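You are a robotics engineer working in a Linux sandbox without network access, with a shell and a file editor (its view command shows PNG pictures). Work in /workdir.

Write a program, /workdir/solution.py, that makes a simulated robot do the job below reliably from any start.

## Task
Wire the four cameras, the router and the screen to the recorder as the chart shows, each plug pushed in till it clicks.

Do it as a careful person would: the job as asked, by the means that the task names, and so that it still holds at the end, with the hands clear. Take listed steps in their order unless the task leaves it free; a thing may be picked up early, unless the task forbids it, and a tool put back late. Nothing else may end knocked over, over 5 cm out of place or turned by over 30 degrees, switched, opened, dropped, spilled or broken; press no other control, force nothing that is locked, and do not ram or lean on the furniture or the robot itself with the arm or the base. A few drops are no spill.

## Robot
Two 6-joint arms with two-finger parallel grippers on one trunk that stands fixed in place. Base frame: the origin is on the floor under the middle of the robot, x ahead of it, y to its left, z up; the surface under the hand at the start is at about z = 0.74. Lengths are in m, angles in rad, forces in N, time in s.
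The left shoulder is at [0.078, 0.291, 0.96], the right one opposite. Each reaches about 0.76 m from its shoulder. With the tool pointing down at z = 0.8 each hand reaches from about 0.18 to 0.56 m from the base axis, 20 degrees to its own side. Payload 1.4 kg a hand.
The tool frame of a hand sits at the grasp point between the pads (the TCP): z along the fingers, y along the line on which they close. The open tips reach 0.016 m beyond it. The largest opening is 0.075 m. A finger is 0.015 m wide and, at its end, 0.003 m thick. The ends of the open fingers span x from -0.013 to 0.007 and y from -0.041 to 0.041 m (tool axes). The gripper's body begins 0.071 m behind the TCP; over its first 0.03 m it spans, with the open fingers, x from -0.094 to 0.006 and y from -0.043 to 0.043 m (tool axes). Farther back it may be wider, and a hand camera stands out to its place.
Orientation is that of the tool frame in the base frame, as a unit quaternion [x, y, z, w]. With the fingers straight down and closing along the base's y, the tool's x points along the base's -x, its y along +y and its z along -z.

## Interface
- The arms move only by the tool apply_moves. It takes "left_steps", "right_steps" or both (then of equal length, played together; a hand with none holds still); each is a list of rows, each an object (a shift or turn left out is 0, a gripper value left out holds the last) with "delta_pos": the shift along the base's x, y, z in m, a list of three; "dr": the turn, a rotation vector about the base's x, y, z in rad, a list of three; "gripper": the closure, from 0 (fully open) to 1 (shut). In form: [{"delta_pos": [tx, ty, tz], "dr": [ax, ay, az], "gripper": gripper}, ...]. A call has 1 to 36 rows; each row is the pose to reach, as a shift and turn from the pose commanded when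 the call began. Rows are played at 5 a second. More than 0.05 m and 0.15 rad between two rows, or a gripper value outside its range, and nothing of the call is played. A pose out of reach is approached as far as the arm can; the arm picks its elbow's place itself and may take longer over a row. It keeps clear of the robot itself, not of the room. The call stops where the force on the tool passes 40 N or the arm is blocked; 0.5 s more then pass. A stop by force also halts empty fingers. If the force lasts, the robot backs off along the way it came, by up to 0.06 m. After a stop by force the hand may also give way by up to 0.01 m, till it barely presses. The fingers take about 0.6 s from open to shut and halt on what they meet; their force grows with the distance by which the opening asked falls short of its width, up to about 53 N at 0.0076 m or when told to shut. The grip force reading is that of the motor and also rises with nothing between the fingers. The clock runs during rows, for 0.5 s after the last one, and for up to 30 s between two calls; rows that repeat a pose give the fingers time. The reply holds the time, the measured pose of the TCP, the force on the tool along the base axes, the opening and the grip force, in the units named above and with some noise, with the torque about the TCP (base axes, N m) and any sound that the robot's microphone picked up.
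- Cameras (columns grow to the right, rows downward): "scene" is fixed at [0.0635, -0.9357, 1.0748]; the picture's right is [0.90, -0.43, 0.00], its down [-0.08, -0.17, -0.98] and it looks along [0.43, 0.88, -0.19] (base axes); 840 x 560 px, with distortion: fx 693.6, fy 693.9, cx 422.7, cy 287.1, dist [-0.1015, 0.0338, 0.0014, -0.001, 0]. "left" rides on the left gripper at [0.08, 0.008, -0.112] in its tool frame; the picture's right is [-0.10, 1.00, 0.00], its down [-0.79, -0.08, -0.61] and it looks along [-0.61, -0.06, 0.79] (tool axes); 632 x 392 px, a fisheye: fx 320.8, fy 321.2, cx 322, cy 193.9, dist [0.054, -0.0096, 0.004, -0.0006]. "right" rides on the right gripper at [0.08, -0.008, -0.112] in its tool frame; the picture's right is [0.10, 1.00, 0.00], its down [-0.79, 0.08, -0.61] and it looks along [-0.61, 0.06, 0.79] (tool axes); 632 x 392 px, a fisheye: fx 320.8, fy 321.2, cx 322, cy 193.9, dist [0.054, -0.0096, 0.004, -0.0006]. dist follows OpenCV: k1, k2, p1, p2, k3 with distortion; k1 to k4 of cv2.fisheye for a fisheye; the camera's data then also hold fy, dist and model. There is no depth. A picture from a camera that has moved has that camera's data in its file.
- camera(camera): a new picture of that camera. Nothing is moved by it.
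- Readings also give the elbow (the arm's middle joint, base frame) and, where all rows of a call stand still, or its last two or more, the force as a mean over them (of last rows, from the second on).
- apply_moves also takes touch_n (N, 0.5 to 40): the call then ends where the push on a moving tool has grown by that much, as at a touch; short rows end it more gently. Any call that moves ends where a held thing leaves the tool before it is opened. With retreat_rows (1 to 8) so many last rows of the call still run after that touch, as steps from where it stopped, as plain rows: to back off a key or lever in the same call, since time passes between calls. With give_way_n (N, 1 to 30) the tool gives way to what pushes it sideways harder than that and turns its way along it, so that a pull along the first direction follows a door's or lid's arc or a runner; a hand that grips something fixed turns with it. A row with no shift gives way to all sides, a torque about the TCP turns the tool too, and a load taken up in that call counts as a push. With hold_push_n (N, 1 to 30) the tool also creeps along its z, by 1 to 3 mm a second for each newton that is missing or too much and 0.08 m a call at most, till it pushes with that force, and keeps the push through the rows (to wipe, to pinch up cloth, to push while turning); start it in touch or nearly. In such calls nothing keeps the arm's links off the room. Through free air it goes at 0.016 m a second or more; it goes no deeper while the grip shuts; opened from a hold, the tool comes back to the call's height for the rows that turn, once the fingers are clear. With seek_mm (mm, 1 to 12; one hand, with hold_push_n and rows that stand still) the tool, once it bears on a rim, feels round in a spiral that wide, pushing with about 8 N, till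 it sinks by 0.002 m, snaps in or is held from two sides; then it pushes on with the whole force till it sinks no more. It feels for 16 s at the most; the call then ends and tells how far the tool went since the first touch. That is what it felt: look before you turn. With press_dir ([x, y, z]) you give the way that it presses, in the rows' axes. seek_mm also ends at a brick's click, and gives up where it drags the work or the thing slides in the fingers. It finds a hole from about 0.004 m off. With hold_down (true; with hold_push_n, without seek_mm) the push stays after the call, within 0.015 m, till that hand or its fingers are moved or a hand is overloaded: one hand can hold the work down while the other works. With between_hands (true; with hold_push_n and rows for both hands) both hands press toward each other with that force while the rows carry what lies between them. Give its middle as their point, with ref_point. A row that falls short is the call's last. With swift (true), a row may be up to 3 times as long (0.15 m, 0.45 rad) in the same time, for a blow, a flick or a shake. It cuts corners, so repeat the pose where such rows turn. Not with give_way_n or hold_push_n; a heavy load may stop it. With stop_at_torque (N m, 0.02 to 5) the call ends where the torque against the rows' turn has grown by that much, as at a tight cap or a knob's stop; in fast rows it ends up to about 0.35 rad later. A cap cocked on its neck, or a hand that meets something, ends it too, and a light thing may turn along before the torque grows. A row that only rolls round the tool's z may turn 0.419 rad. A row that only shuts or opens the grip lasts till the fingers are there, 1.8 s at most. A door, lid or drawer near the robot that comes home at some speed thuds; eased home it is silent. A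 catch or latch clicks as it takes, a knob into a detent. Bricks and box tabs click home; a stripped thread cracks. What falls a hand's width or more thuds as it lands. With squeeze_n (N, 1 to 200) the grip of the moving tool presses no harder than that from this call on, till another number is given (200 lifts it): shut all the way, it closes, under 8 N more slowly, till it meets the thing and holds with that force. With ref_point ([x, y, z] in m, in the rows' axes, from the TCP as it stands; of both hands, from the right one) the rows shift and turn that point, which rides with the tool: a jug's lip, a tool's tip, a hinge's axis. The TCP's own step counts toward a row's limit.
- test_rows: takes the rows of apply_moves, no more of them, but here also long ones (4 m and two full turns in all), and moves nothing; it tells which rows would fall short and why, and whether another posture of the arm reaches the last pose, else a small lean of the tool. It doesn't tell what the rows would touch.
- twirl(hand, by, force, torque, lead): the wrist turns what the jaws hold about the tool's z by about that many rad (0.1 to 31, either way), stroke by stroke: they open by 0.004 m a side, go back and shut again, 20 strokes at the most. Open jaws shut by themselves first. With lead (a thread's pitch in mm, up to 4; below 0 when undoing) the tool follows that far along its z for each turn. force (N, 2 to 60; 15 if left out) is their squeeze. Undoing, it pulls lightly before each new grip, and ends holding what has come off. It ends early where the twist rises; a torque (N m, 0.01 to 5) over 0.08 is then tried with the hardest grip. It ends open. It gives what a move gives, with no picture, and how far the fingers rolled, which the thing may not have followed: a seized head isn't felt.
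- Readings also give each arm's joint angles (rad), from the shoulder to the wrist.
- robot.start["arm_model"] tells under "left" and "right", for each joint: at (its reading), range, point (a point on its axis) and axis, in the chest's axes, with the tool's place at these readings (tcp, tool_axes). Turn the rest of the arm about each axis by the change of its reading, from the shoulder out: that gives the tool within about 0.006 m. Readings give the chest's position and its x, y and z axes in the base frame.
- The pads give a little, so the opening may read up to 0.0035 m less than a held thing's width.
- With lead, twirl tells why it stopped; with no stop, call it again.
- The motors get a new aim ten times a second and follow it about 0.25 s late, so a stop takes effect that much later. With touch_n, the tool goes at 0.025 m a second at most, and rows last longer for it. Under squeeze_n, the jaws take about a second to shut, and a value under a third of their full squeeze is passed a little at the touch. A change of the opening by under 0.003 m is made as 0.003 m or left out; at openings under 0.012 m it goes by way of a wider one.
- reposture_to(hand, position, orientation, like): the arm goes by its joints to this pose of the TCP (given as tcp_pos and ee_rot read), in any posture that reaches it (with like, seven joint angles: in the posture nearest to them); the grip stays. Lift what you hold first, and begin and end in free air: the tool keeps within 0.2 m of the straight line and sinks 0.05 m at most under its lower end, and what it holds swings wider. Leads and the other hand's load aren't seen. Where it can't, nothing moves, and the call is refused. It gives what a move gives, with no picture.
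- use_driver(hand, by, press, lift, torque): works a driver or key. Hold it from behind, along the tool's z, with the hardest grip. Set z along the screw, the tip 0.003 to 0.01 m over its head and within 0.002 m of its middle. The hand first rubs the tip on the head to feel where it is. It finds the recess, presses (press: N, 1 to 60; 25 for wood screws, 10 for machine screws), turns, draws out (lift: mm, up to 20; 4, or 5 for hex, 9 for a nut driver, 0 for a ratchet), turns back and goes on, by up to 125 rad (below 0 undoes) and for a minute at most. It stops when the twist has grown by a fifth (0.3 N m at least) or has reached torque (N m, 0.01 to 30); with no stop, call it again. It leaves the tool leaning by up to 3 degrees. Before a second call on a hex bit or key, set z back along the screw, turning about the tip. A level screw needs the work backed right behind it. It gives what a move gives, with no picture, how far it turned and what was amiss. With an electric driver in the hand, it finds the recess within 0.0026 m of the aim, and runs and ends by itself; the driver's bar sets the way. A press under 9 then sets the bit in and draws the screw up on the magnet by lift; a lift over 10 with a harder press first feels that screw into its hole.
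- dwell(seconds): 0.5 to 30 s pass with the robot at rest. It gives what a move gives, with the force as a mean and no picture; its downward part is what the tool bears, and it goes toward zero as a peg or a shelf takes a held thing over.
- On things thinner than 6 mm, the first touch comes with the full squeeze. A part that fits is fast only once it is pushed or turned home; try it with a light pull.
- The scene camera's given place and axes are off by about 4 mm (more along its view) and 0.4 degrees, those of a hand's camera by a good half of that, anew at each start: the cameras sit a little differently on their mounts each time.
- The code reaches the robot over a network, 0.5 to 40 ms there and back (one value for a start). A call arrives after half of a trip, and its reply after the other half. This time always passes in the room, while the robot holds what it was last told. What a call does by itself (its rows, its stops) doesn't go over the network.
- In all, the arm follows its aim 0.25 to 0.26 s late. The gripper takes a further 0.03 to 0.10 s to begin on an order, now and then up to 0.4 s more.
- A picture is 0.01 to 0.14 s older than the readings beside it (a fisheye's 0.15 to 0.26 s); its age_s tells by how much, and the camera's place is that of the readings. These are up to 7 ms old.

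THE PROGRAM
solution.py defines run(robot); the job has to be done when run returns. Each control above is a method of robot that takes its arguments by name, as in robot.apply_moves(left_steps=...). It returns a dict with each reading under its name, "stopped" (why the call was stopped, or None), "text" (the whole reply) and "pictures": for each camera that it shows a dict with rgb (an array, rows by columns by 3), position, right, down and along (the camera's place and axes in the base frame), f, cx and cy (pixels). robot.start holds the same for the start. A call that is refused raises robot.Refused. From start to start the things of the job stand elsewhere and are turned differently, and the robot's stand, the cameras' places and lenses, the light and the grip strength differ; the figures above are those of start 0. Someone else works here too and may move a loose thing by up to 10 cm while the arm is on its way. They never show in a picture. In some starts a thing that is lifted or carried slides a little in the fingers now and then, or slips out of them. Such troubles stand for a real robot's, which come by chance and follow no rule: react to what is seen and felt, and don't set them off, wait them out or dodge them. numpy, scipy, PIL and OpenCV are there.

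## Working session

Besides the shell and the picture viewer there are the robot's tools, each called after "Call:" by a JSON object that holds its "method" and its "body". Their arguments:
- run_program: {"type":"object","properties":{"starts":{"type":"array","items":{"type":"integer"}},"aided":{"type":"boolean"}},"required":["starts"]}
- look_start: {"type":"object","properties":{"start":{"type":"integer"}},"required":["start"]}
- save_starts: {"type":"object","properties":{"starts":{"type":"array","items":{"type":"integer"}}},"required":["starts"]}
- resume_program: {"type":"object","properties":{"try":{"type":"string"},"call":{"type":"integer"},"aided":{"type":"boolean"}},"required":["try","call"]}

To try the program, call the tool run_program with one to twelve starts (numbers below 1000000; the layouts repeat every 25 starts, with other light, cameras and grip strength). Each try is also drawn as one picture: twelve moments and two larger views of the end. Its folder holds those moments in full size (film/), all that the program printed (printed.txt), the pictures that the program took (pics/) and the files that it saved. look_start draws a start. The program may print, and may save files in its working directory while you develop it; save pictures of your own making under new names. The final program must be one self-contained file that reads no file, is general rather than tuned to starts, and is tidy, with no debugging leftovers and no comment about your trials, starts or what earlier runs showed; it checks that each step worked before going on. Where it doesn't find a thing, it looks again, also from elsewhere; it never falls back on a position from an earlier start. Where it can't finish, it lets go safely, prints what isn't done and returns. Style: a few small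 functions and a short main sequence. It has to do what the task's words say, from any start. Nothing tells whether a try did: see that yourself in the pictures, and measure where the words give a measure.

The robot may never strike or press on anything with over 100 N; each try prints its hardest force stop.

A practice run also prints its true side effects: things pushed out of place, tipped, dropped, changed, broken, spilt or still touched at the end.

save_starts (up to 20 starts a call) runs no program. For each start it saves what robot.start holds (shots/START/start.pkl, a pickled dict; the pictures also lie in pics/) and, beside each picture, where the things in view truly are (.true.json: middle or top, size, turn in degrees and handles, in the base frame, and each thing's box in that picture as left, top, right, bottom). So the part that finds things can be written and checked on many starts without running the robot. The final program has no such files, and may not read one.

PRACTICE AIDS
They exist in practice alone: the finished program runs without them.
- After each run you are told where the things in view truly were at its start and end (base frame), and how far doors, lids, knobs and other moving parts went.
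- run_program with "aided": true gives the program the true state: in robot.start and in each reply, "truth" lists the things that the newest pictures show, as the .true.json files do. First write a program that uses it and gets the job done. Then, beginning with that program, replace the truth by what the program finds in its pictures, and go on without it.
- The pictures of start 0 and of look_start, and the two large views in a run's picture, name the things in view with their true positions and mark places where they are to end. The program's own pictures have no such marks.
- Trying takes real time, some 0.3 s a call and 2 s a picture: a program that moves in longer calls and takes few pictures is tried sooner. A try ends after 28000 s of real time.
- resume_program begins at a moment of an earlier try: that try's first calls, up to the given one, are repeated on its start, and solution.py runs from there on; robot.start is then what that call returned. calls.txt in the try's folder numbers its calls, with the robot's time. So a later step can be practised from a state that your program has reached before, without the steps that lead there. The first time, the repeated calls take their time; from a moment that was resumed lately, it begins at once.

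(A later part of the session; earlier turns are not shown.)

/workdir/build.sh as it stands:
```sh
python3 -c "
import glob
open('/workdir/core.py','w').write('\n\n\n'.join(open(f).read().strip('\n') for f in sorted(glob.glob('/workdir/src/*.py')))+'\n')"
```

```bash
cd /workdir && cat src/60_pick.py
```

```text
# ---------------------------------------------------------------- finding a plug

@dataclass
class Job:
    """A socket, the colour of the lead that belongs in it, and how the attempts at it have gone."""
    colour: str
    socket: str
    attempts: int = 0
    searches: int = 0      # how often the whole table was searched without a sign of its lead
    tugs: int = 0          # how often its cord has drawn taut
    laid: bool = False     # whether its plug has been laid down to be taken anew
    in_vain: tuple = ()    # the parts, body or cord, that the last attempts gripped in vain
    hand: Arm = None       # the arm that has to take the lead, where it matters

    @property
    def shape(self):
        return shape_of(self.colour)

    @property
    def other_colours(self):
        return set(CHART) - {self.colour}

    def seen_empty(self, view):
        mouth = [(0, SOCKET_Y[self.socket], SOCKET_Z)]
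        hidden = self.colour != "black" and sample(likeness(view, self.colour), view.pixels(mouth))[0] > .5
        return not hidden and any(np.allclose(mark, mouth) for mark in view.marks)

    def plug_at(self, depth):
        """The pose of a plug whose nose is this deep in the socket."""
        return Pose((depth - self.shape.nose - self.shape.half[0], SOCKET_Y[self.socket], SOCKET_Z))

    def whims(self):
        """Numbers that spread more widely with each attempt, to -1 and 1, so that other ways get their turn."""
        chance, spread = np.random.default_rng(self.attempts), np.clip(.25 * (self.attempts - 1), 0, 1)
        while True:
            yield chance.uniform(-spread, spread)


def lead_spots(cell, colours, unseen=0.):
    """The spots of the table on which leads of these colours lie."""
    spots = np.arange(cell.near_limit, -.02, .003) + 1j * np.arange(-.54, .54, .003)[:, None]
    return spots[covered(cell.views, colours, flat(spots, .003), unseen) > .45]


def plug_beyond(cell, job, end, hidden, anchors):
    """The sighting of a plug as it would lie if its cord, coming from the anchors, ran straight on from this end."""
    spots = lead_spots(cell, [job.colour])
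    detour = sum(abs(spots - anchor) for anchor in anchors)
    heading = np.angle(end - spots[(abs(abs(spots - end) - .025) + .2 * detour).argmin()])
    plug = level(flat(end + (.026 + hidden) * np.exp(1j * heading), LYING_Z), heading)
    return Sighting(plug, 0., cell.views[-1], hidden)


def cord_end(cell, job):
    """Where the lead's cord runs farthest back over the table, as the sighting of a plug somewhere beyond."""
    spots, anchors = lead_spots(cell, [job.colour]), cell.anchors(job.colour)
    if not len(spots):
        job.searches += 1
        raise Setback("the lead is not in sight")
    end = spots[(spots * np.exp(1.5j * next(job.whims()))).real.argmin()]
    hidden = sum(excess(CORD_LENGTH - .026, abs(end - anchor)) for anchor in anchors)
    return plug_beyond(cell, job, end, min(hidden, .19) if end.real > cell.near_limit + .04 else hidden, anchors)


def survey(cell, job):
    """Look over the table, from one place after another, till the loose plugs of the lead are seen."""
    wanted, goal = len(set(CHART[job.colour]) - cell.filled - cell.begun), SOCKET_Y[job.socket]
    likely = cell.last_seen[job.colour]
    spots = sorted(product((-.17, -.24, -.31), (-.32, -.19, -.06, .06, .19, .32)),
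                   key=lambda spot: np.hypot(2 * (spot[0] + .06 - likely.real), spot[1] - likely.imag))
    sightings, cell.views = [], []
    for (x, y), whim in zip(spots, job.whims()):
        arm = cell.arms[bool(y + goal / 3 + .1 * (cell.busy.sign if cell.busy else 0) < 0)]
        farther = excess(cell.from_base(.3), x)
        if cell.look_from(arm, tool_pose((x + farther, y, .14), .4 * whim, max(.3 - 4 * farther, -.2))):
            sightings = distinct(sightings + spot_plugs(cell.views[-1], job.colour))
        if sum(s.quality > .7 for s in sightings) >= wanted or (sightings and len(cell.views) > 3 + job.attempts):
            break
    cell.sightings = sightings[:wanted]
    return cell.sightings


def find_plug(cell, job):
    """Of the lead's loose plugs, the one that was laid ready or else reaches the socket without looping the lead."""
    sightings = survey(cell, job)
    if not sightings and not any(map(job.seen_empty, cell.views)) and job.attempts % 2:
        cell.begun.add(job.socket)
        raise Setback("the plug may be standing in its socket")
    if not sightings:
        return cord_end(cell, job)
    if job.laid:
        return min(sightings, key=lambda s: abs(s.pose.spot - cell.last_seen[job.colour]))
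    forward = sum(s.pose.R[:, 0] for s in sightings)
    from_right = sorted(sightings, key=lambda s: np.cross(forward, s.pose.p)[2])
    return from_right[-1] if job.socket == max(CHART[job.colour], key=SOCKET_Y.get) else from_right[0]


# ---------------------------------------------------------------- taking a plug

PAD = np.array([0, 0, .012])  # the spot between the fingertips that holds a plug's middle
TILTS = (.76, .68, .58, .45, .25, 0, -.3)


@lru_cache(None)
def grip_on(yaw=0., tilt=TILTS[0]):
    """The tool in the frame of the place that it grips."""
    return tool_pose((0, 0, 0), yaw, tilt) * Pose(-PAD)


def can_plug_in(cell, arm, grip, job, margin):
    """Whether this arm, with its tool placed so on the plug, can bring the plug home."""
    along, _, above = grip(PAD)
    if not (abs(along) < .0075 and -.0065 < above < .0045 and .3 < grip.R[0, 2] < .785 and grip.R[1, 1] > 0):
        return False
    home, before = (job.plug_at(depth) * grip for depth in (job.shape.nose, -.05))
    return cell.clearance(home, .026) > margin and min(arm.leeway(home), arm.leeway(arm.aloft(before))) > .1


def nose_is_free(grip):
    """Whether this grip leaves room for the other hand to take the plug's nose."""
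    x, _, z = grip.inverse()((.021, 0, .021))  # where the other hand's open fingertip comes
    on_body = np.linalg.norm(grip(PAD)) < .018
    return on_body and x < finger_front(z) - .003 and grip.R[0, 2] > -.12 and grip.R[1, 1] > 0


def reaches_socket(cell, arm, job):
    return can_plug_in(cell, arm, grip_on(), job, 0)


def arm_for(cell, job):
    """The arm that reaches the socket; of two, the one that is at work."""
    return max(cell.arms, key=lambda arm: (reaches_socket(cell, arm, job), arm is cell.busy))


@dataclass
class Grasp:
    arm: Arm
    opening: float
    yaw: float = 0.
    tilt: float = TILTS[0]
    place: Pose = Pose()  # where the fingers shut, in the plug's frame
    behind: float = 0.    # how far along the cord that is; zero on the plug's body
    direct: bool = False  # whether the plug can go on to its socket without being laid down
    lean: float = 0.      # roll and yaw of the hand against the lying plug, to keep off the devices;
    twist: float = 0.     # the plug comes round to the fingers as they shut

    @property
    def grip(self):
        return grip_on(self.yaw, self.tilt)

    @property
    def part(self):
        return "cord" if self.behind else "body"

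    @property
    def trails(self):
        """Whether the plug is too far along the cord to be lifted, so that it can only be dragged."""
        return self.behind > .2

    @property
    def hoist(self):
        """How high the hand has to be for the plug to hang free."""
        return .04 if self.trails else max(.025, .8 * self.behind)

    def tool(self, plug, above=0., ahead=0.):
        """The tool at the lying plug, or this far back along its way in and forward along the lead."""
        leaning = plug * self.place * level((ahead, 0, 0), self.twist) * Pose(R=turn([self.lean, 0, 0]))
        tool, up = leaning * self.grip, leaning.R[:, 2]
        sunk = max(0, -tool(hand_points(round(self.opening, 3)))[:, 2].min())
        return tool.shifted(*(above + sunk / up[2]) * up)


def hazard(cell, job, place, width, opening):
    """How much lies where the fingertips would come down, and of other leads that they would catch between them."""
    along, across = np.linspace(-.008, .008, 9), np.arange(width / 2 + .004, opening / 2 + .006, .0015)
    beside = place([(x, side * y, .0035 - place.p[2]) for x in along for y in across for side in (-1, 1)])
    hanging = np.linspace(0, np.interp(place.p[0], (-.14, -.05), (.003, .03)) * bool(cell.filled), 3)
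    swept = np.linspace(-.6, .6, 15) * opening if width < .01 else (-width / 3, 0, width / 3)
    between = place(list(product(1.4 * along, swept, .4 * width + hanging)))
    return .08 * covered(cell.views, CHART, beside).sum() \
        + min(9, .62 * covered(cell.views, job.other_colours, between).sum())


def places_to_grip(cell, job, sighting):
    """Cost, opening, place and distance behind the plug for grips on its body, and on its cord to pull it clear."""
    body = 2 * job.shape.half[1]
    places = [(2 + 15 * length + 60 * (.042 - opening) + 100 * cell.overhang((sighting.lying * place).spot),
               place, length, .007, opening)
              for place, length in cord_places(cell.views, job.colour, sighting) for opening in (.042, .022)]
    if sighting.quality:
        places += [((along / .008) ** 2 + 40 * (.018 - gap), Pose((along, 0, 0)), 0, body, body + gap)
                   for along in (0, -.004, .004, -.009, .009) for gap in (.018, .012, .008)]
    return [(cost + hazard(cell, job, sighting.lying * place, width, opening), opening, place, length)
            for cost, place, length, width, opening in places]


def grasps(cell, job, sighting):
    """Ways to take the plug, with their costs."""
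    whims = job.whims()
    leans = dict(body=(0, -.15, .15, -.35, .35), cord=(0,))
    twists = dict(body=(0, -.15, .15, -.3, .3), cord=(0, -.5, .5))
    stances = {part: [(4 * abs(lean) + 2 * abs(twist) + .5 * next(whims), lean, twist)
                      for lean, twist in product(leans[part], twists[part])] for part in twists}
    able = [arm for arm in cell.arms if reaches_socket(cell, arm, job)]
    for cost, opening, place, length in places_to_grip(cell, job, sighting):
        cost += next(whims)
        for arm, yaw, tilt in product([job.hand] if job.hand else cell.arms, (0, np.pi), TILTS):
            plain = Grasp(arm, opening, yaw, tilt, place, length)
            ready = can_plug_in(cell, arm, place * plain.grip, job, .004)
            plain.direct = ready or (arm in able and nose_is_free(place.shifted(.002, 0, -.003) * plain.grip))
            effort = 2 * abs(tilt - .7) if ready else (3 if plain.direct else 5) + 2 * abs(tilt - .25) + yaw / 4
            effort += 10 * job.in_vain.count(plain.part) + .3 * (arm is not cell.busy)
            effort += 60 * plain.trails * excess(abs((sighting.lying * place).spot - arm.shoulder), .4)
            for awkward, lean, twist in stances[plain.part]:
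                wider = opening + .01 * abs(twist)
                yield cost + effort + awkward, replace(plain, opening=wider, lean=lean, twist=twist)


def best_grasp(cell, job, sighting):
    """The plainest way to take the plug for which there is room and reach, or None."""
    plug, best, least, hopeless = sighting.lying, None, np.inf, set()
    for cost, grasp in sorted(grasps(cell, job, sighting), key=lambda pair: pair[0]):
        arm = grasp.arm
        kind = arm, grasp.yaw, grasp.tilt, grasp.lean, grasp.twist, round(grasp.behind / .03)
        if cost > least or kind in hopeless:
            continue
        room = min(cell.clearance(grasp.tool(plug, above), grasp.opening) for above in (0, .03, .06))
        leeway = arm.leeway_above(grasp.tool(plug)) if room > .003 else 1
        cost += 8 * excess(.2, leeway) + 100 * excess(.007, room)
        if room < -.008 or leeway < .06:
            hopeless.add(kind)
        elif room > .003 and cost < least:
            best, least = grasp, cost
    return best


def onto_lead(cell, job, sighting, grasp):
    """The sighting, moved so that the grasp meets the lead; a raised cord seems to shift from view to view."""
    shifts = lead_spots(cell, [job.colour]) - (sighting.lying * grasp.place).spot
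    shift = min(shifts[abs(shifts) < .03], key=abs, default=0j)
    moved = replace(sighting, pose=sighting.pose.shifted(shift.real, shift.imag))
    return moved if cell.clearance(grasp.tool(moved.lying), grasp.opening) > .003 else sighting


def look_closely(cell, job, sighting):
    """See the plug again from right above it; returns that sighting and the way to take the plug."""
    grasp = best_grasp(cell, job, sighting)
    if grasp is None:
        sighting = cord_end(cell, job)
        grasp = best_grasp(cell, job, sighting)
    if grasp is None:
        raise Setback("no hand can get at the plug")
    plug = sighting.lying
    above = tool_pose((*(plug * grasp.place).p[:2], .09), tool_yaw(grasp.tool(plug)), .25)
    if not any(cell.look_from(grasp.arm, pose, .06) for pose in (above, grasp.tool(plug))):
        raise Setback("the way to the plug is barred")
    again = [s for s in spot_plugs(cell.views[-1], job.colour, plug.p) if abs(s.pose.spot - plug.spot) < .018]
    closer = (again + [sighting])[0]
    better = best_grasp(cell, job, closer)
    return (closer, better) if better else (onto_lead(cell, job, sighting, grasp), grasp)


def look_last(arm, job, sighting):
    """From just above the plug, see that it is still there; returns its pose, tipped if its cord lifts its rear."""
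    view, plug = arm.look(), sighting.lying
    spine = view.pixels(plug([(x, 0, 0) for x in np.linspace(-.012, .012, 9)]))
    if sample(likeness(view, job.colour), spine).mean() < .2:
        raise Setback("the plug is not where it was seen")
    fit, found = fit_plug([sighting.view, view], job.colour, plug, (.004, .004, .002, .04, .1, .1), (5, 3, 2))
    pitch = np.clip(-fit.R[2, 0] - .05, 0, .12)
    return level(fit.p, fit.heading) * Pose(R=turn([0, pitch, 0])) if found > .45 else plug


def set_down(grasp, plug):
    """Lower the hand round the plug till the fingertips just touch the table."""
    arm, plug = grasp.arm, plug.shifted(z=-.003)
    goal = replace(grasp, opening=.008 if grasp.behind else grasp.opening).tool(plug, -.001)
    arm.move(grasp.tool(plug, .012), goal, stride=.005, free=False)
    miss = goal.p - arm.tool.p
    if np.linalg.norm(miss) > .002:
        arm.move(goal.shifted(*np.clip(miss, -.003, .003)), free=False)


def take(cell, job, sighting):
    """Shut the fingers on the plug or its cord."""
    cell.last_seen[job.colour] = sighting.pose.spot
    sighting, grasp = look_closely(cell, job, sighting)
    arm, plug = grasp.arm, sighting.lying
    job.in_vain += (grasp.part,)
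    if not cell.travel(arm, grasp.tool(plug, .06), grasp.tool(plug, .025), opening=grasp.opening):
        raise Setback("the way to the plug is barred")
    if grasp.part == "body":
        plug = look_last(arm, job, sighting)
    set_down(grasp, plug)
    between = Pose(arm.tool.inverse()(plug(grasp.place.p)) * (1, 0, 1), grasp.grip.R.T)
    arm.set_fingers(0)
    held = Held(job, grasp, plug, between * grasp.place.inverse())
    if not (held.gripped() if grasp.part == "body" else .001 < arm.opening < .009):
        raise Setback("the fingers did not close on the lead alone")
    return held


def lift(cell, held):
    """Raise a plug off the table; by its cord, it is first drawn back from under what lies on it."""
    grasp, plug = held.grasp, held.taken_from
    pulls = (np.clip(grasp.hoist, .05, .1), .05) if grasp.part == "cord" else ()
    ways = [[grasp.tool(plug, above, -pull) for above in (.012, .04)] for pull in pulls]
    free = [way for way in ways if all(cell.clearance(tool, .01) > .005 for tool in way)]
    held.arm.move(*(free[0] if free else [grasp.tool(plug, .04)]), stride=.015)
    if held.taut():
        raise Setback("a cord holds the plug down")


class Held:
    """A plug between the fingers, and where it sits there."""

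    def __init__(self, job, grasp, taken_from, in_tool):
        self.job, self.grasp, self.taken_from = job, grasp, taken_from
        self.arm, self.shape, self.views = grasp.arm, job.shape, []
        self.retreat = grasp.tool(taken_from, .01)
        self.sits_at(in_tool)

    def sits_at(self, in_tool):
        self.in_camera = self.as_gripped = self.arm.model.mount().inverse() * in_tool

    @property
    def grip(self):
        return (self.arm.model.mount() * self.in_camera).inverse()

    @property
    def nose(self):
        """The tip of the nose in the tool frame."""
        return self.grip.inverse()((self.shape.half[0] + self.shape.nose, 0, 0))

    @property
    def nose_error(self):
        """Where the tip of the nose is, from the middle of the socket's mouth."""
        return self.arm.tool(self.nose) - (0, SOCKET_Y[self.job.socket], SOCKET_Z)

    @property
    def depth(self):
        return self.nose_error[0]

    def tool_at(self, depth, aside=0., up=0.):
        """The tool's pose that puts the nose so before or into the socket."""
        return self.job.plug_at(depth).shifted(0, aside, up) * self.grip

    def gripped(self):
        return self.arm.squeeze > 15 and .0095 < self.arm.opening < 2 * self.shape.half[1] + .004

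    def check(self):
        if not self.gripped():
            raise Setback("the plug slipped out of the fingers")

    def taut(self):
        """Whether the cord holds the hand back; each time that it does, it may be pulled a little harder."""
        taut = abs(self.arm.lag * (2.2, 2.2, 2.2, 1, 1, 1)).max() > min(.14 + .04 * self.job.tugs, .3)
        self.job.tugs += taut
        return taut

    def lies_flat(self):
        return abs(self.arm.opening + .001 - 2 * self.shape.half[1]) < .0014

    def on_edge(self):
        return self.gripped() and self.arm.opening < 2 * self.shape.half[2] + .0005

    def measure(self):
        """See where the plug sits in the fingers; tell whether it was seen well."""
        plug, plainness = see_held(self.views, self.job.colour, self.as_gripped)
        seen = plainness > .35 and self.as_gripped.step_to(plug)[4] > -.25
        self.in_camera = plug if seen else self.as_gripped
        return seen

    def move_on(self, length):
        """Take the plug to sit this much farther forward, on the same line of sight."""
        sight_line = unit(self.in_camera.p)
        shift = sight_line * length / (sight_line @ self.in_camera.R[:, 0])
        self.as_gripped = self.as_gripped.shifted(*shift)
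        self.in_camera = refine_held(self.views, self.job.colour, self.in_camera.shifted(*shift))

    def slip(self, view):
        """How far the plug's rear has moved in the fingers since it was measured."""
        moves, _, scores = rear_fits([view], self.job.colour, self.in_camera, .009, [0])
        return moves[(scores - .06 * (np.linalg.norm(moves, axis=1) > .002)).argmax()]


# ---------------------------------------------------------------- carrying a plug and laying it down

def carry(cell, held, *path, leg=3):
    """Travel with a plug in short legs, and back again if a cord draws taut; tell whether it got there."""
    arm = held.arm
    angles = arm.route(path) or []
    for first in range(0, len(angles) - 1, leg):
        if not arm.glide(angles[first:first + leg + 1], free=first + leg + 1 >= len(angles)):
            raise Setback("the hand is caught")
        if held.taut():
            cell.travel(arm, held.retreat)
            raise Setback("a cord holds the plug back")
    return bool(angles)


def elbow_room(cell, job, spots, more=()):
    """How far these spots are from other leads, from cords that hang out of sockets, from the unseen and from more."""
    taken = lead_spots(cell, job.other_colours, unseen=1.)
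    hanging = [complex(x, SOCKET_Y[name]) for name in cell.filled for x in np.arange(-.11, 0, .005)]
    return cKDTree(flat(np.r_[taken, hanging, more, 0j], 0)).query(flat(spots, 0))[0]


def untidiness(cell, held, spot, heading):
    """The cost of a plug's lying so: it should be in the open, toward its socket and handy for the next grip."""
    job, was, taker = held.job, cell.last_seen[held.job.colour], arm_for(cell, held.job)
    twin = [(s.lying * Pose((-back, 0, 0))).spot for s in cell.sightings for back in (0, .03, .06)
            if abs(s.pose.spot - held.taken_from.spot) > .014]
    body = spot[:, None] + np.outer(np.exp(1j * heading), (-.03, -.015, 0, .015))
    cost = 150 * excess(.04, elbow_room(cell, job, body, twin).min(axis=1))
    cost += 25 * excess(.05, abs(spot - was)) + 4 * abs(spot - was) + .6 * abs(wrap(heading - held.taken_from.heading))
    cost += 3 * abs(spot - complex(-.14, SOCKET_Y[job.socket] + .1 * next(job.whims())))
    cost += 3 * excess(abs(wrap(heading - np.angle(spot - taker.shoulder))), .5)
    cost += 40 * excess(cell.from_base(.35), spot.real) + 60 * excess(abs(spot - taker.shoulder), .44)
    if not cell.anchors(job.colour):
        cost += 30 * excess(TABLE_EDGE, spot.real - HALF_LEAD * np.cos(heading))
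    return cost


def places_to_lay(cell, held):
    """Poses on the table for what is between the fingers, best first; a trailing plug is dragged toward them."""
    grasp = held.grasp
    grid = np.meshgrid(np.arange(-.25, -.075, .012), np.arange(-.35, .351, .0125), np.arange(-3, 3.1, .3))
    x, y, yaw = (values.ravel() for values in grid)
    hand = x + 1j * y - (0 if grasp.trails else grasp.behind * np.exp(1j * yaw))
    heading = np.angle(held.taken_from.spot - hand) if grasp.trails else yaw
    cost = untidiness(cell, held, hand + grasp.behind * np.exp(1j * heading), heading) + abs(wrap(yaw - heading))
    cost += 60 * excess(abs(hand - held.arm.shoulder), .44) + 300 * excess(abs(hand.real + .18), .11)
    for anchor in cell.anchors(held.job.colour):
        cost += 80 * excess(abs(hand - anchor), max(abs(held.retreat.spot - anchor), .22 if grasp.behind else .36))
        cost += 300 * excess(np.hypot(abs(hand - anchor), grasp.hoist - SOCKET_Z), CORD_LENGTH - grasp.behind)
    return (level(flat(hand[k], LYING_Z + .002), yaw[k]) for k in np.argsort(cost))


def way_down(cell, held):
    """Poses of the tool that lay the plug in a good place; one that was gripped on edge is rolled flat."""
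    arm, grasp, barred = held.arm, held.grasp, Counter()
    roll = held.on_edge() * (-1.) ** held.job.attempts
    for place, lean in product(places_to_lay(cell, held), (roll, -roll) if roll else (0,)):
        barred[place.heading, lean] += 1
        if barred[place.heading, lean] > 20 and barred[place.heading, lean] % 15:
            continue
        laying = Grasp(arm, .03, grasp.yaw, min(grasp.tilt, .58), lean=lean)
        way = [laying.tool(place, 0, ahead).shifted(z=z)
               for ahead, z in ((.04 if grasp.behind else -.03, grasp.hoist), (0, .015), (0, 0))]
        if all(cell.clearance(tool, .03) > .01 and arm.leeway_above(tool) > .1 for tool in way[::2]) and arm.route(way):
            return way
    raise Setback("there is no place to lay the plug")


def let_go(arm):
    arm.set_fingers(arm.opening + .012 if arm.opening > .009 else .034)
    arm.move(arm.tool.shifted(z=.035), stride=.012)


def lay_down(cell, held):
    """Lay the plug down where it can be taken better, after a look at that place."""
    arm = held.arm
    carry(cell, held, arm.aloft(way_down(cell, held)[0]))
    cell.views.append(arm.look())
    *way, end = way_down(cell, held)
    if not (carry(cell, held, *way) and arm.move(end, stride=.006, free=False)):
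        raise Setback("the plug could not be laid where it should")
    let_go(arm)
    cell.last_seen[held.job.colour] = end.spot + held.grasp.behind * np.exp(1j * (tool_yaw(end) - held.grasp.yaw))
    held.job.laid = True
```

```bash
cd /workdir && cat src/70_insert.py src/80_main.py; cat stub.py; cat tracer.py; cat tmp/cold; cat tmp/span tmp/limit tmp/resume
```

```text
# ---------------------------------------------------------------- plugging in

def inspect(cell, held):
    """See the plug against two patches of the table; tell whether it sits well in the fingers."""
    if not held.lies_flat():
        return False
    arm, held.views = held.arm, []
    (x, y, _), yaw = arm.tool.p, tool_yaw(arm.tool)
    for z, tilt, swing in ((.085, .3, 0), (.1, .4, .25)):
        heading = yaw - np.copysign(swing, yaw)
        pose = tool_pose((min(x, -.05 - .12 * np.cos(heading)), y, z), heading, tilt)
        if not carry(cell, held, arm.aloft(pose)):
            carry(cell, held, arm.aloft(Pose(pose.p, arm.tool.R)))
        held.check()
        held.views.append(arm.look())
    return held.measure() and can_plug_in(cell, arm, held.grip, held.job, -.001)


def feed(held, offset, depth, force):
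    """Bring the nose straight forward to this depth, or lightly against what it meets on the way."""
    arm, error = held.arm, held.nose_error
    goals = [arm.tool.shifted(*(x, *offset) - error) for x in np.linspace(error[0], depth, 10)[1:]]
    aims = [arm.aim + arm.angles(goal) - arm.model.q for goal in goals]
    arm.play(aims + [aims[-1] + share * force * arm.strain(held.nose) for share in (.5, 1, 1)])
    held.check()


def feel_front(held, aside):
    """Touch the device beside the socket, to learn how far the nose stands out; tell whether it was felt."""
    feed(held, (aside, 0), .008, 2)
    held.arm.look()
    depth = held.depth
    if abs(depth) < .01:
        held.move_on(-depth)
    return abs(depth) < .01


def line_up(held, offset):
    """Bring the nose to just before the socket's mouth; tell whether it is there and the plug sits as it did."""
    for _ in range(4):
        held.arm.creep(held.tool_at(-.004, *offset), (-.016, 0, 0))
        held.check()
        if np.linalg.norm(held.slip(held.arm.look())) > .0013:
            return False
        if all(abs(held.nose_error[1:] - offset) < (.0006, .001)):
            break
    return all(abs(held.nose_error[1:] - offset) < .003)


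def enter(held, offset):
    """Feed the nose in; if too high, it slides down the front into the socket.  Tell whether it may be in."""
    feed(held, offset, .01, 2)
    depth, _, height = held.nose_error
    return depth > .001 and -.004 < height < .006


def square_up(held):
    """With the nose in the socket, take the plug to lie on the line from its rear face to the socket's middle."""
    held.check()
    held.in_camera = held.in_camera.shifted(*held.slip(held.arm.look()))
    pitch = held.nose_error[2] / (2 * held.shape.half[0] + held.shape.nose)
    held.in_camera = tipped(held.in_camera, held.shape, .7 * pitch)
    return abs(pitch) < .15


def rocked(held, plug, angle):
    """Poses of the tool that rock the plug once about its nose, up and down and a little from side to side."""
    nose = Pose((held.shape.half[0] + held.shape.nose, 0, 0))
    phases = np.linspace(0, 2 * np.pi, 11 if angle else 5)[1:]
    turns = [Pose(R=turn([0, angle * np.sin(phase), angle / 2 * np.sin(2 * phase)])) for phase in phases]
    return [plug * nose * rock * nose.inverse() * held.grip for rock in turns]


def press_home(cell, held):
    """Push ever harder till the plug clicks or goes no deeper; tell whether it is home."""
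    arm, clicks, force = held.arm, held.arm.clicks, 2
    pushes = (6, 0), (10, 0), (13, 0), (16, 0), (16, .03), (19, .03), (22, .04), (24, .02)
    for harder, rock in pushes:
        if arm.clicks > clicks or not square_up(held):
            break
        force = harder * arm.push(rocked(held, held.job.plug_at(held.depth + .002), rock), held.nose, force, harder)
        if not force or (force >= 10 and held.depth < .001):
            break
    arm.push([arm.tool] * 5, held.nose, force, 0)
    if arm.clicks > clicks and held.depth > .005:
        cell.pops_at_click[held.job.socket] = cell.pops
        return True
    return force == pushes[-1][0] and held.depth > held.shape.nose - .003


def draw_out(held):
    """Draw the nose straight back from the socket."""
    for force in (0, -4):
        depths = np.linspace(max(held.depth, -.014), -.014, 6)
        held.arm.push([held.tool_at(depth) for depth in depths], held.nose, 0, force)
        if held.depth < -.003:
            break
    held.arm.push([held.arm.tool] * 3, held.nose, 0, 0)
    held.check()
    if held.depth > -.003:
        raise Setback("the plug sticks in the socket")


def leave_home(cell, held):
    """Let go of a plug that is home, and see that it stays."""
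    let_go(held.arm)
    cell.begun.discard(held.job.socket)
    if held.job.seen_empty(held.arm.look()):
        raise Setback("the plug came out again")
    cell.filled.add(held.job.socket)


def plug_in(cell, held):
    """Carry the plug to its socket, push it home and let go; tell whether that was done."""
    socket = held.job.socket
    aside = -np.copysign(.009, SOCKET_Y[socket])
    for offset in ((0, .001), (0, .0025), (0, -.0005)):
        if not (inspect(cell, held) or (regrip(cell, held) and inspect(cell, held))):
            return False
        if not carry(cell, held, held.tool_at(-.028, aside), held.tool_at(-.012, aside)):
            continue
        held.arm.look()
        if feel_front(held, aside) and line_up(held, offset):
            cell.begun.add(socket)
            if enter(held, offset) and press_home(cell, held):
                leave_home(cell, held)
                return True
        draw_out(held)
        cell.begun.discard(socket)
    return False


def press_again(cell, job):
    """Grip a plug that stands in its socket and push it straight home."""
    grasp = Grasp(arm_for(cell, job), .034)
    arm, plug = grasp.arm, job.plug_at(job.shape.nose - .002)
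    if not cell.travel(arm, grasp.tool(plug, .025), opening=grasp.opening):
        raise Setback("the way to the socket is barred")
    arm.look()
    arm.creep(grasp.tool(plug, -.001), (0, 0, .01))
    arm.set_fingers(0)
    held = Held(job, grasp, plug, grasp.grip.inverse())
    if not held.gripped():
        cell.begun.discard(job.socket)
        raise Setback("no plug stands in the socket")
    for first, last in pairwise((0, 8, 14, 18, 21, 0)):
        arm.push([arm.tool] * 5, held.nose, first, last)
    leave_home(cell, held)



# ---------------------------------------------------------------- the job

PATIENCE = 5000  # seconds after which no more attempts are begun


def release(cell):
    """After a setback, lower and let go whatever is between the fingers."""
    arm = cell.busy
    if arm and arm.squeeze > 15:
        low = Pose((*arm.tool.p[:2], .04), arm.tool.R)
        if arm.opening > .001 and arm.tool.p[2] > .07 and cell.clearance(low, .03) > .005:
            arm.move(low, stride=.015)
        let_go(arm)


def attempt(cell, job):
    """Plug a loose end of the lead in, or at least lay it where it can be taken better."""
    held = take(cell, job, find_plug(cell, job))
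    lift(cell, held)
    if not (held.grasp.direct and held.gripped() and plug_in(cell, held)):
        lay_down(cell, held)
    job.in_vain = ()


def succeeds(step, cell, job, *more):
    """Take a step of a job; tell whether it went without a setback."""
    try:
        step(cell, job, *more)
        return True
    except Setback as setback:
        print(f"{job.colour} lead to {job.socket}: {setback}")
        release(cell)
        return False
    finally:
        job.attempts += 1


def bring_across(cell, job):
    """Move a lead from under the others to the side of its socket; each arm takes it half of the way."""
    side = np.sign(SOCKET_Y[job.socket])
    cell.astray.discard(job.colour)
    for arm in sorted(cell.arms, key=lambda arm: arm.sign == side):
        leg = replace(job, hand=arm)
        if not any(succeeds(haul, cell, leg, side) for _ in range(5)):
            return


def connect(cell, job):
    """Work at a socket for a few attempts; tell whether its plug is home without a lead having been moved."""
    undisturbed = True
    for _ in range(7):
        if job.socket in cell.filled or job.searches > 3 or max(arm.clock for arm in cell.arms) > PATIENCE:
            break
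        undisturbed &= job.socket in cell.begun
        succeeds(press_again if job.socket in cell.begun else attempt, cell, job)
    return undisturbed and job.socket in cell.filled


def note_leads(cell):
    """Note about where the plugs of each lead lie, and which leads lie on the side away from their device."""
    for colour, (device, _) in CHART.items():
        plugs = [s.lying for view in cell.views for s in spot_plugs(view, colour) if s.quality > .62]
        ends = [plug([(0, 0, 0), (-HALF_LEAD, 0, 0)]) for plug in plugs or [Pose((-.25, 0, 0))]]
        cell.last_seen[colour], middle = np.median(ends, axis=0) @ (1, 1j, 0)
        if middle.imag * SOCKET_Y[device] < 0:
            cell.astray.add(colour)


def surely_home(cell, job):
    """Whether the plug was heard to click and is not seen to stand out, or else is plainly seen fully in."""
    home, clicked = job.plug_at(job.shape.nose), cell.pops_at_click.get(job.socket) == cell.pops
    near = [view for view in cell.views if len(view.marks) > 3 and abs(view.pose.p[1] - home.p[1]) < .2]
    if not near or any(map(job.seen_empty, near)):
        return False
    plug, found = fit_plug(near, job.colour, home, (.003, .0005, .0005, .02, .02, .02), (3, 2, 2))
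    return home.p[0] - plug.p[0] < (.0025 if clicked else .001) if found > .4 else clicked


def check_seats(cell, jobs):
    """Look along the row of devices; a plug that is not seen to be fully in has to be pressed again."""
    cell.views = []
    for y in (.39, .28, .17, .06, -.06, -.17, -.28, -.39):
        cell.look_from(cell.arms[y < 0], tool_pose((-.13, y, .13), 0, .5))
    doubtful = {job.socket for job in jobs if job.socket in cell.filled and not surely_home(cell, job)}
    cell.filled -= doubtful
    cell.begun |= doubtful


def wire(cell):
    """Wire lead after lead; then check the plugs and make up for what is missing."""
    jobs = [Job(colour, socket) for colour in ORDER for socket in CHART[colour]]
    for job in jobs:
        if job.colour in cell.astray:
            bring_across(cell, job)
        connect(cell, job)
    for _ in range(8):
        check_seats(cell, jobs)
        if all([connect(cell, job) for job in jobs]):
            break


def run(robot):
    cell = Cell(robot)
    for arm in cell.arms:
        arm.move(parked(arm))
    if all(find_devices(cell, arm) for arm in cell.arms):
        note_leads(cell)
        wire(cell)
        cell.park()
    for socket in sorted(set(SOCKET_Y) - cell.filled):
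        print(f"not done: no plug is home in {socket}")
import sys; sys.path.insert(0,'/workdir')
import tracer
def run(robot): tracer.main(robot)
"""Development tracing: wraps functions of core, logs, saves overlays and resume states."""
import sys,os,pickle,time,functools,json
from dev import *
import core
LIMIT=float(open('/workdir/tmp/limit').read()); R=[None]; LAST=[None]; CELL=[None]
def log(*a): print(f'[{R[0].n+R[0].n0:4d} {R[0].t:6.1f}]',*a)
def snap(tag,view,items,box=None,scale=1):
    os.makedirs('dbg',exist_ok=True); im=overlay(view,items,scale,box); cv2.putText(im,f'{R[0].n+R[0].n0} {tag}',(3,14),0,.5,(0,255,0),1)
    cv2.imwrite(f'dbg/{R[0].n+R[0].n0:04d}_{tag}.jpg',im,[1,92])
def after(owner,name):
    def deco(g):
        f=getattr(owner,name,None)
        if f is None: return
        @functools.wraps(f)
        def w(*a,**k):
            r=f(*a,**k)
            try: g(r,*a,**k)
            except Exception as e: print('trace error',name,repr(e))
            return r
        setattr(owner,name,w)
    return deco
exec(open('/workdir/hooks.py').read())
def save(cell,i):
    cell.views=[]
    for a in cell.arms: a.robot=None; a.reply={k:v for k,v in a.reply.items() if k!='pictures'}
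    pickle.dump((cell,i),open(f'state_{R[0].moved+R[0].n0}.pkl','wb'))
    for a in cell.arms: a.robot=R[0]
def main(robot,body=None):
    global LIMIT
    sys.stdout=open('out.txt','w',buffering=1); robot=R[0]=Logged(robot); robot.n0=0; t0=time.time()
    f=core.connect; g=core.check_seats; count=[0]; skip=set()
    core.PATIENCE=LIMIT
    def connect(cell,job):
        if robot.t>LIMIT or job.socket in cell.filled: return True
        CELL[0]=cell; save(cell,count[0]); log('=====',count[0],(job.colour,job.socket),{},'resume at',robot.moved+robot.n0); count[0]+=1; return f(cell,job)
    core.connect=connect
    h=core.bring_across
    def across(cell,job):
        if robot.t>LIMIT: return
        CELL[0]=cell; save(cell,count[0]); log('=====',count[0],(job.colour,'ACROSS'),{},'resume at',robot.moved+robot.n0); count[0]+=1; return h(cell,job)
    core.bring_across=across
    core.check_seats=lambda cell,jobs: robot.t>LIMIT or g(cell,jobs)
    if robot.start['t']>1 and os.path.exists('/workdir/tmp/cold'):
        robot.start=dict(robot.start,pictures={c:robot.camera(camera=c)['pictures'][c] for c in ('left','right')})
        cell=CELL[0]=core.Cell(robot); LIMIT=core.PATIENCE=robot.start['t']+float(open('/workdir/tmp/span').read())
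        for a in cell.arms:
            P=a.model.read_tool(a.motors).shifted(-.05,0,.05)
            try: r=robot.reposture_to(hand=a.side,position=P.p.tolist(),orientation=Rotation.from_matrix(P.R).as_quat().tolist())
            except Exception as e: print('reposture',e); continue
            q=np.array(r[a.side+'_joint angles'])[JOINTS]
            for _ in range(5):
                e,J=slopes(lambda q:P.step_to(a.model.read_tool(q)),q); q=q-np.linalg.solve(J,e)
            a.aim=q; a.read(r)
        for a in cell.arms: a.move(parked(a))
        all(core.find_devices(cell,a) for a in cell.arms); core.note_leads(cell); log('lag',[(a.lag*1000).round() for a in cell.arms])
        exec(open('/workdir/tmp/cold').read(),dict(vars(core),cell=cell,log=log,scene=scene,snap=snap,core=core))
    elif not {'left','right'}<=set(robot.start.get('pictures',{})):
        p=sorted(open('/workdir/tmp/resume').read().split(),key=lambda f:abs(max(a.clock for a in pickle.load(open(f,'rb'))[0].arms)-robot.start['t'])); LIMIT=core.PATIENCE=robot.start['t']+float(open('/workdir/tmp/span').read()); cell,i=pickle.load(open(p[0],'rb')); robot.n0=int(p[0].split('_')[-1][:-4]); count[0]=i
        cell.sightings=[]
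        for a in cell.arms: a.robot=robot; a.read(robot.start)
        (body or core.wire)(cell)
    else: core.run(robot)
    log('END real %.0f cpu %.0f'%(time.time()-t0,time.process_time()),'missing',set(SOCKET_Y)-CELL[0].filled if CELL[0] else '?')
cell.filled={'ROUTER','NET','MONITOR','SCREEN','PORCH'}
connect(cell,Job('green','3'))
330
1800
/workdir/runs/030_start115/state_332.pkl /workdir/runs/030_start124/state_639.pkl /workdir/runs/030_start118/state_554.pkl /workdir/runs/030_start108/state_448.pkl
```

```bash
cd /workdir && rm -f tmp/more && sh build.sh && python3 smoke.py -l | tail -5 && cp stub.py solution.py && cat tmp/cold
```

```text
cell.filled={'ROUTER','NET','MONITOR','SCREEN','PORCH'}
connect(cell,Job('green','3'))smoke ok
```

Call:
{"method": "resume_program", "body": {"try": "038_start205", "call": 339}}

```text
start 205: the program ran to its end; ended at 875 s after 226 calls; force stops 0; side effects: none; picture: runs/043_start205/film.png
truly, at the start (base frame, m): blue lead middle [0.355, 0.103, 0.743]; blue plug middle [0.273, -0.024, 0.746], turned 155.0 degrees; blue plug middle [0.309, -0.041, 0.746], turned 155.0 degrees; yellow lead middle [0.404, -0.293, 0.743]; yellow plug middle [0.384, -0.144, 0.746], turned 0.0 degrees; yellow plug middle [0.424, -0.144, 0.746], turned 0.0 degrees; green lead middle [0.347, -0.366, 0.743]; green plug middle [0.288, -0.227, 0.746], turned 16.0 degrees; green plug middle [0.326, -0.216, 0.746], turned 16.0 degrees; red lead middle [0.496, 0.203, 0.743]; red plug middle [0.477, 0.053, 0.746], turned -180.0 degrees; red plug middle [0.517, 0.054, 0.746], turned -180.0 degrees; white lead middle [0.512, 0.109, 0.745]; white plug middle [0.467, -0.027, 0.746], turned 157.0 degrees; white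 plug middle [0.504, -0.043, 0.746], turned 157.0 degrees; black lead middle [0.488, -0.324, 0.743]
truly, at the end (base frame, m): blue lead middle [0.355, 0.103, 0.743]; blue plug middle [0.273, -0.024, 0.746], turned 155.0 degrees; blue plug middle [0.309, -0.041, 0.746], turned 155.0 degrees; yellow lead middle [0.4, -0.29, 0.743]; yellow plug middle [0.384, -0.143, 0.746], turned 2.0 degrees; yellow plug middle [0.424, -0.138, 0.746], turned -7.0 degrees; green lead middle [0.32, -0.404, 0.748]; green plug middle [0.198, -0.408, 0.574], turned -20.0 degrees; green plug middle [0.536, -0.475, 0.785], turned 88.0 degrees; red lead middle [0.494, 0.203, 0.743]; red plug middle [0.471, 0.053, 0.746], turned -177.0 degrees; red plug middle [0.517, 0.054, 0.746], turned -180.0 degrees; white lead middle [0.39, 0.065, 0.762]; white plug middle [0.536, 0.025, 0.785], turned -90.0 degrees; white plug middle [0.536, 0.111, 0.785], turned -89.0 degrees; black lead middle [0.39, -0.239, 0.764]
```

```bash
cd /workdir; cut -c1-220 runs/043_start205/out.txt | tail -70
```

```text
[ 112  692.5] spot green marks 13 []
[ 114  695.4] spot green marks 7 []
[ 116  697.7] spot green marks 9 []
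[ 118  700.0] spot green marks 13 []
[ 120  701.7] spot green marks 14 []
[ 120  701.7] cord end green [-499.7 -249.5    6.5] 159
[ 120  701.7] grasp r at [-500. -249.] 159 q0.00 IND -252 t-0.00 rev l0 w0 o42 leeway 0.25 room 0.121 hazard 13.3
[ 123  708.5] spot green marks 10 []
[ 123  708.5] no grasp
[ 126  714.7] down [ 1.2 -0.2  1.2] tipz 0.6 [-2.4, 1.7, 5.1] gap 26
[ 127  716.0] shut 0.0 42.1 pad [-250.4    0.4   -1.8] tilt 0.00 tipz 0.5
[ 127  716.0] setback the fingers did not close on the lead alone
green lead to 3: the fingers did not close on the lead alone
[ 129  719.5] let go 22.0 [-259.5 -340.2   53.6]
[ 131  721.9] spot green marks 2 []
[ 133  724.0] spot green marks 8 []
[ 135  726.9] spot green marks 8 []
[ 137  729.0] spot green marks 6 []
[ 139  731.9] spot green marks 6 []
[ 141  734.2] spot green marks 10 []
[ 144  739.4] spot green marks 0 []
[ 145  742.7]    off [ -2.  41. -61.  22.   3.   1.] [5.8, -10.1, 1.8] tcp [-229.2  -62.7  135.1]
[ 146  742.7] spot green marks 9 []
[ 148  745.8] spot green marks 14 []
[ 150  748.8] spot green marks 11 []
[ 152  750.9] spot green marks 5 []
[ 155  756.5] spot green marks 10 []
[ 157  758.6] spot green marks 15 []
[ 159  761.6] spot green marks 11 []
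[ 161  763.7] spot green marks 13 []
[ 164  770.1] spot green marks 14 []
[ 166  772.5] spot green marks 11 []
[ 168  774.6] spot green marks 16 []
[ 168  774.6] cord end green [-453.9 -176.1    6.5] 135
[ 168  774.6] grasp r at [-454. -176.] 135 q0.00 IND -243 t-0.00 rev l0 w0 o42 leeway 0.20 room 0.130 hazard 13.3
[ 171  781.4] spot green marks 4 []
[ 171  781.4] no grasp
[ 174  787.4] down [ 1.6 -0.7  0.8] tipz 0.2 [-1.5, 4.1, 4.2] gap 21
[ 175  788.9] shut 0.0 40.6 pad [-241.8   -8.2   -2.2] tilt 0.00 tipz 0.2
[ 175  788.9] setback the fingers did not close on the lead alone
green lead to 3: the fingers did not close on the lead alone
[ 177  792.5] let go 22.0 [-272.8 -345.6   51.6]
[ 179  794.8] spot green marks 5 []
[ 181  796.9] spot green marks 6 []
[ 183  800.0] spot green marks 4 []
[ 185  803.5] spot green marks 4 []
[ 187  806.3] spot green marks 9 []
[ 190  811.8] spot green marks 0 []
[ 192  815.0] spot green marks 11 []
[ 195  821.9] spot green marks 15 []
[ 197  825.4] spot green marks 10 []
[ 200  831.7] spot green marks 0 []
[ 202  834.0] spot green marks 3 []
[ 205  839.6] spot green marks 9 []
[ 207  841.7] spot green marks 11 []
[ 209  844.6] spot green marks 13 []
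[ 211  848.1] spot green marks 11 []
[ 214  854.5] spot green marks 16 []
[ 216  856.9] spot green marks 8 []
[ 218  859.0] spot green marks 16 []
[ 218  859.0] cord end green [-475.4 -204.3    6.5] 144
[ 218  859.0] grasp r at [-475. -204.] 144 q0.00 IND -248 t-0.00 rev l0 w0 o42 leeway 0.25 room 0.125 hazard 13.3
[ 221  865.7] spot green marks 4 []
[ 221  865.7] no grasp
[ 223  870.5] down [ 1.1 -0.2  0.5] tipz 0.0 [0.2, -0.1, 3.0] gap 24
[ 224  871.8] shut 0.0 39.4 pad [-247.3   -4.4   -2.5] tilt 0.00 tipz 0.0
[ 224  871.8] setback the fingers did not close on the lead alone
green lead to 3: the fingers did not close on the lead alone
[ 226  874.9] let go 22.0 [-266.  -339.1   53.6]
[ 226  874.9] END real 562 cpu 31 missing {'2', 'YARD', '1', 'JETTY', '4', '3', 'GATE'}
```

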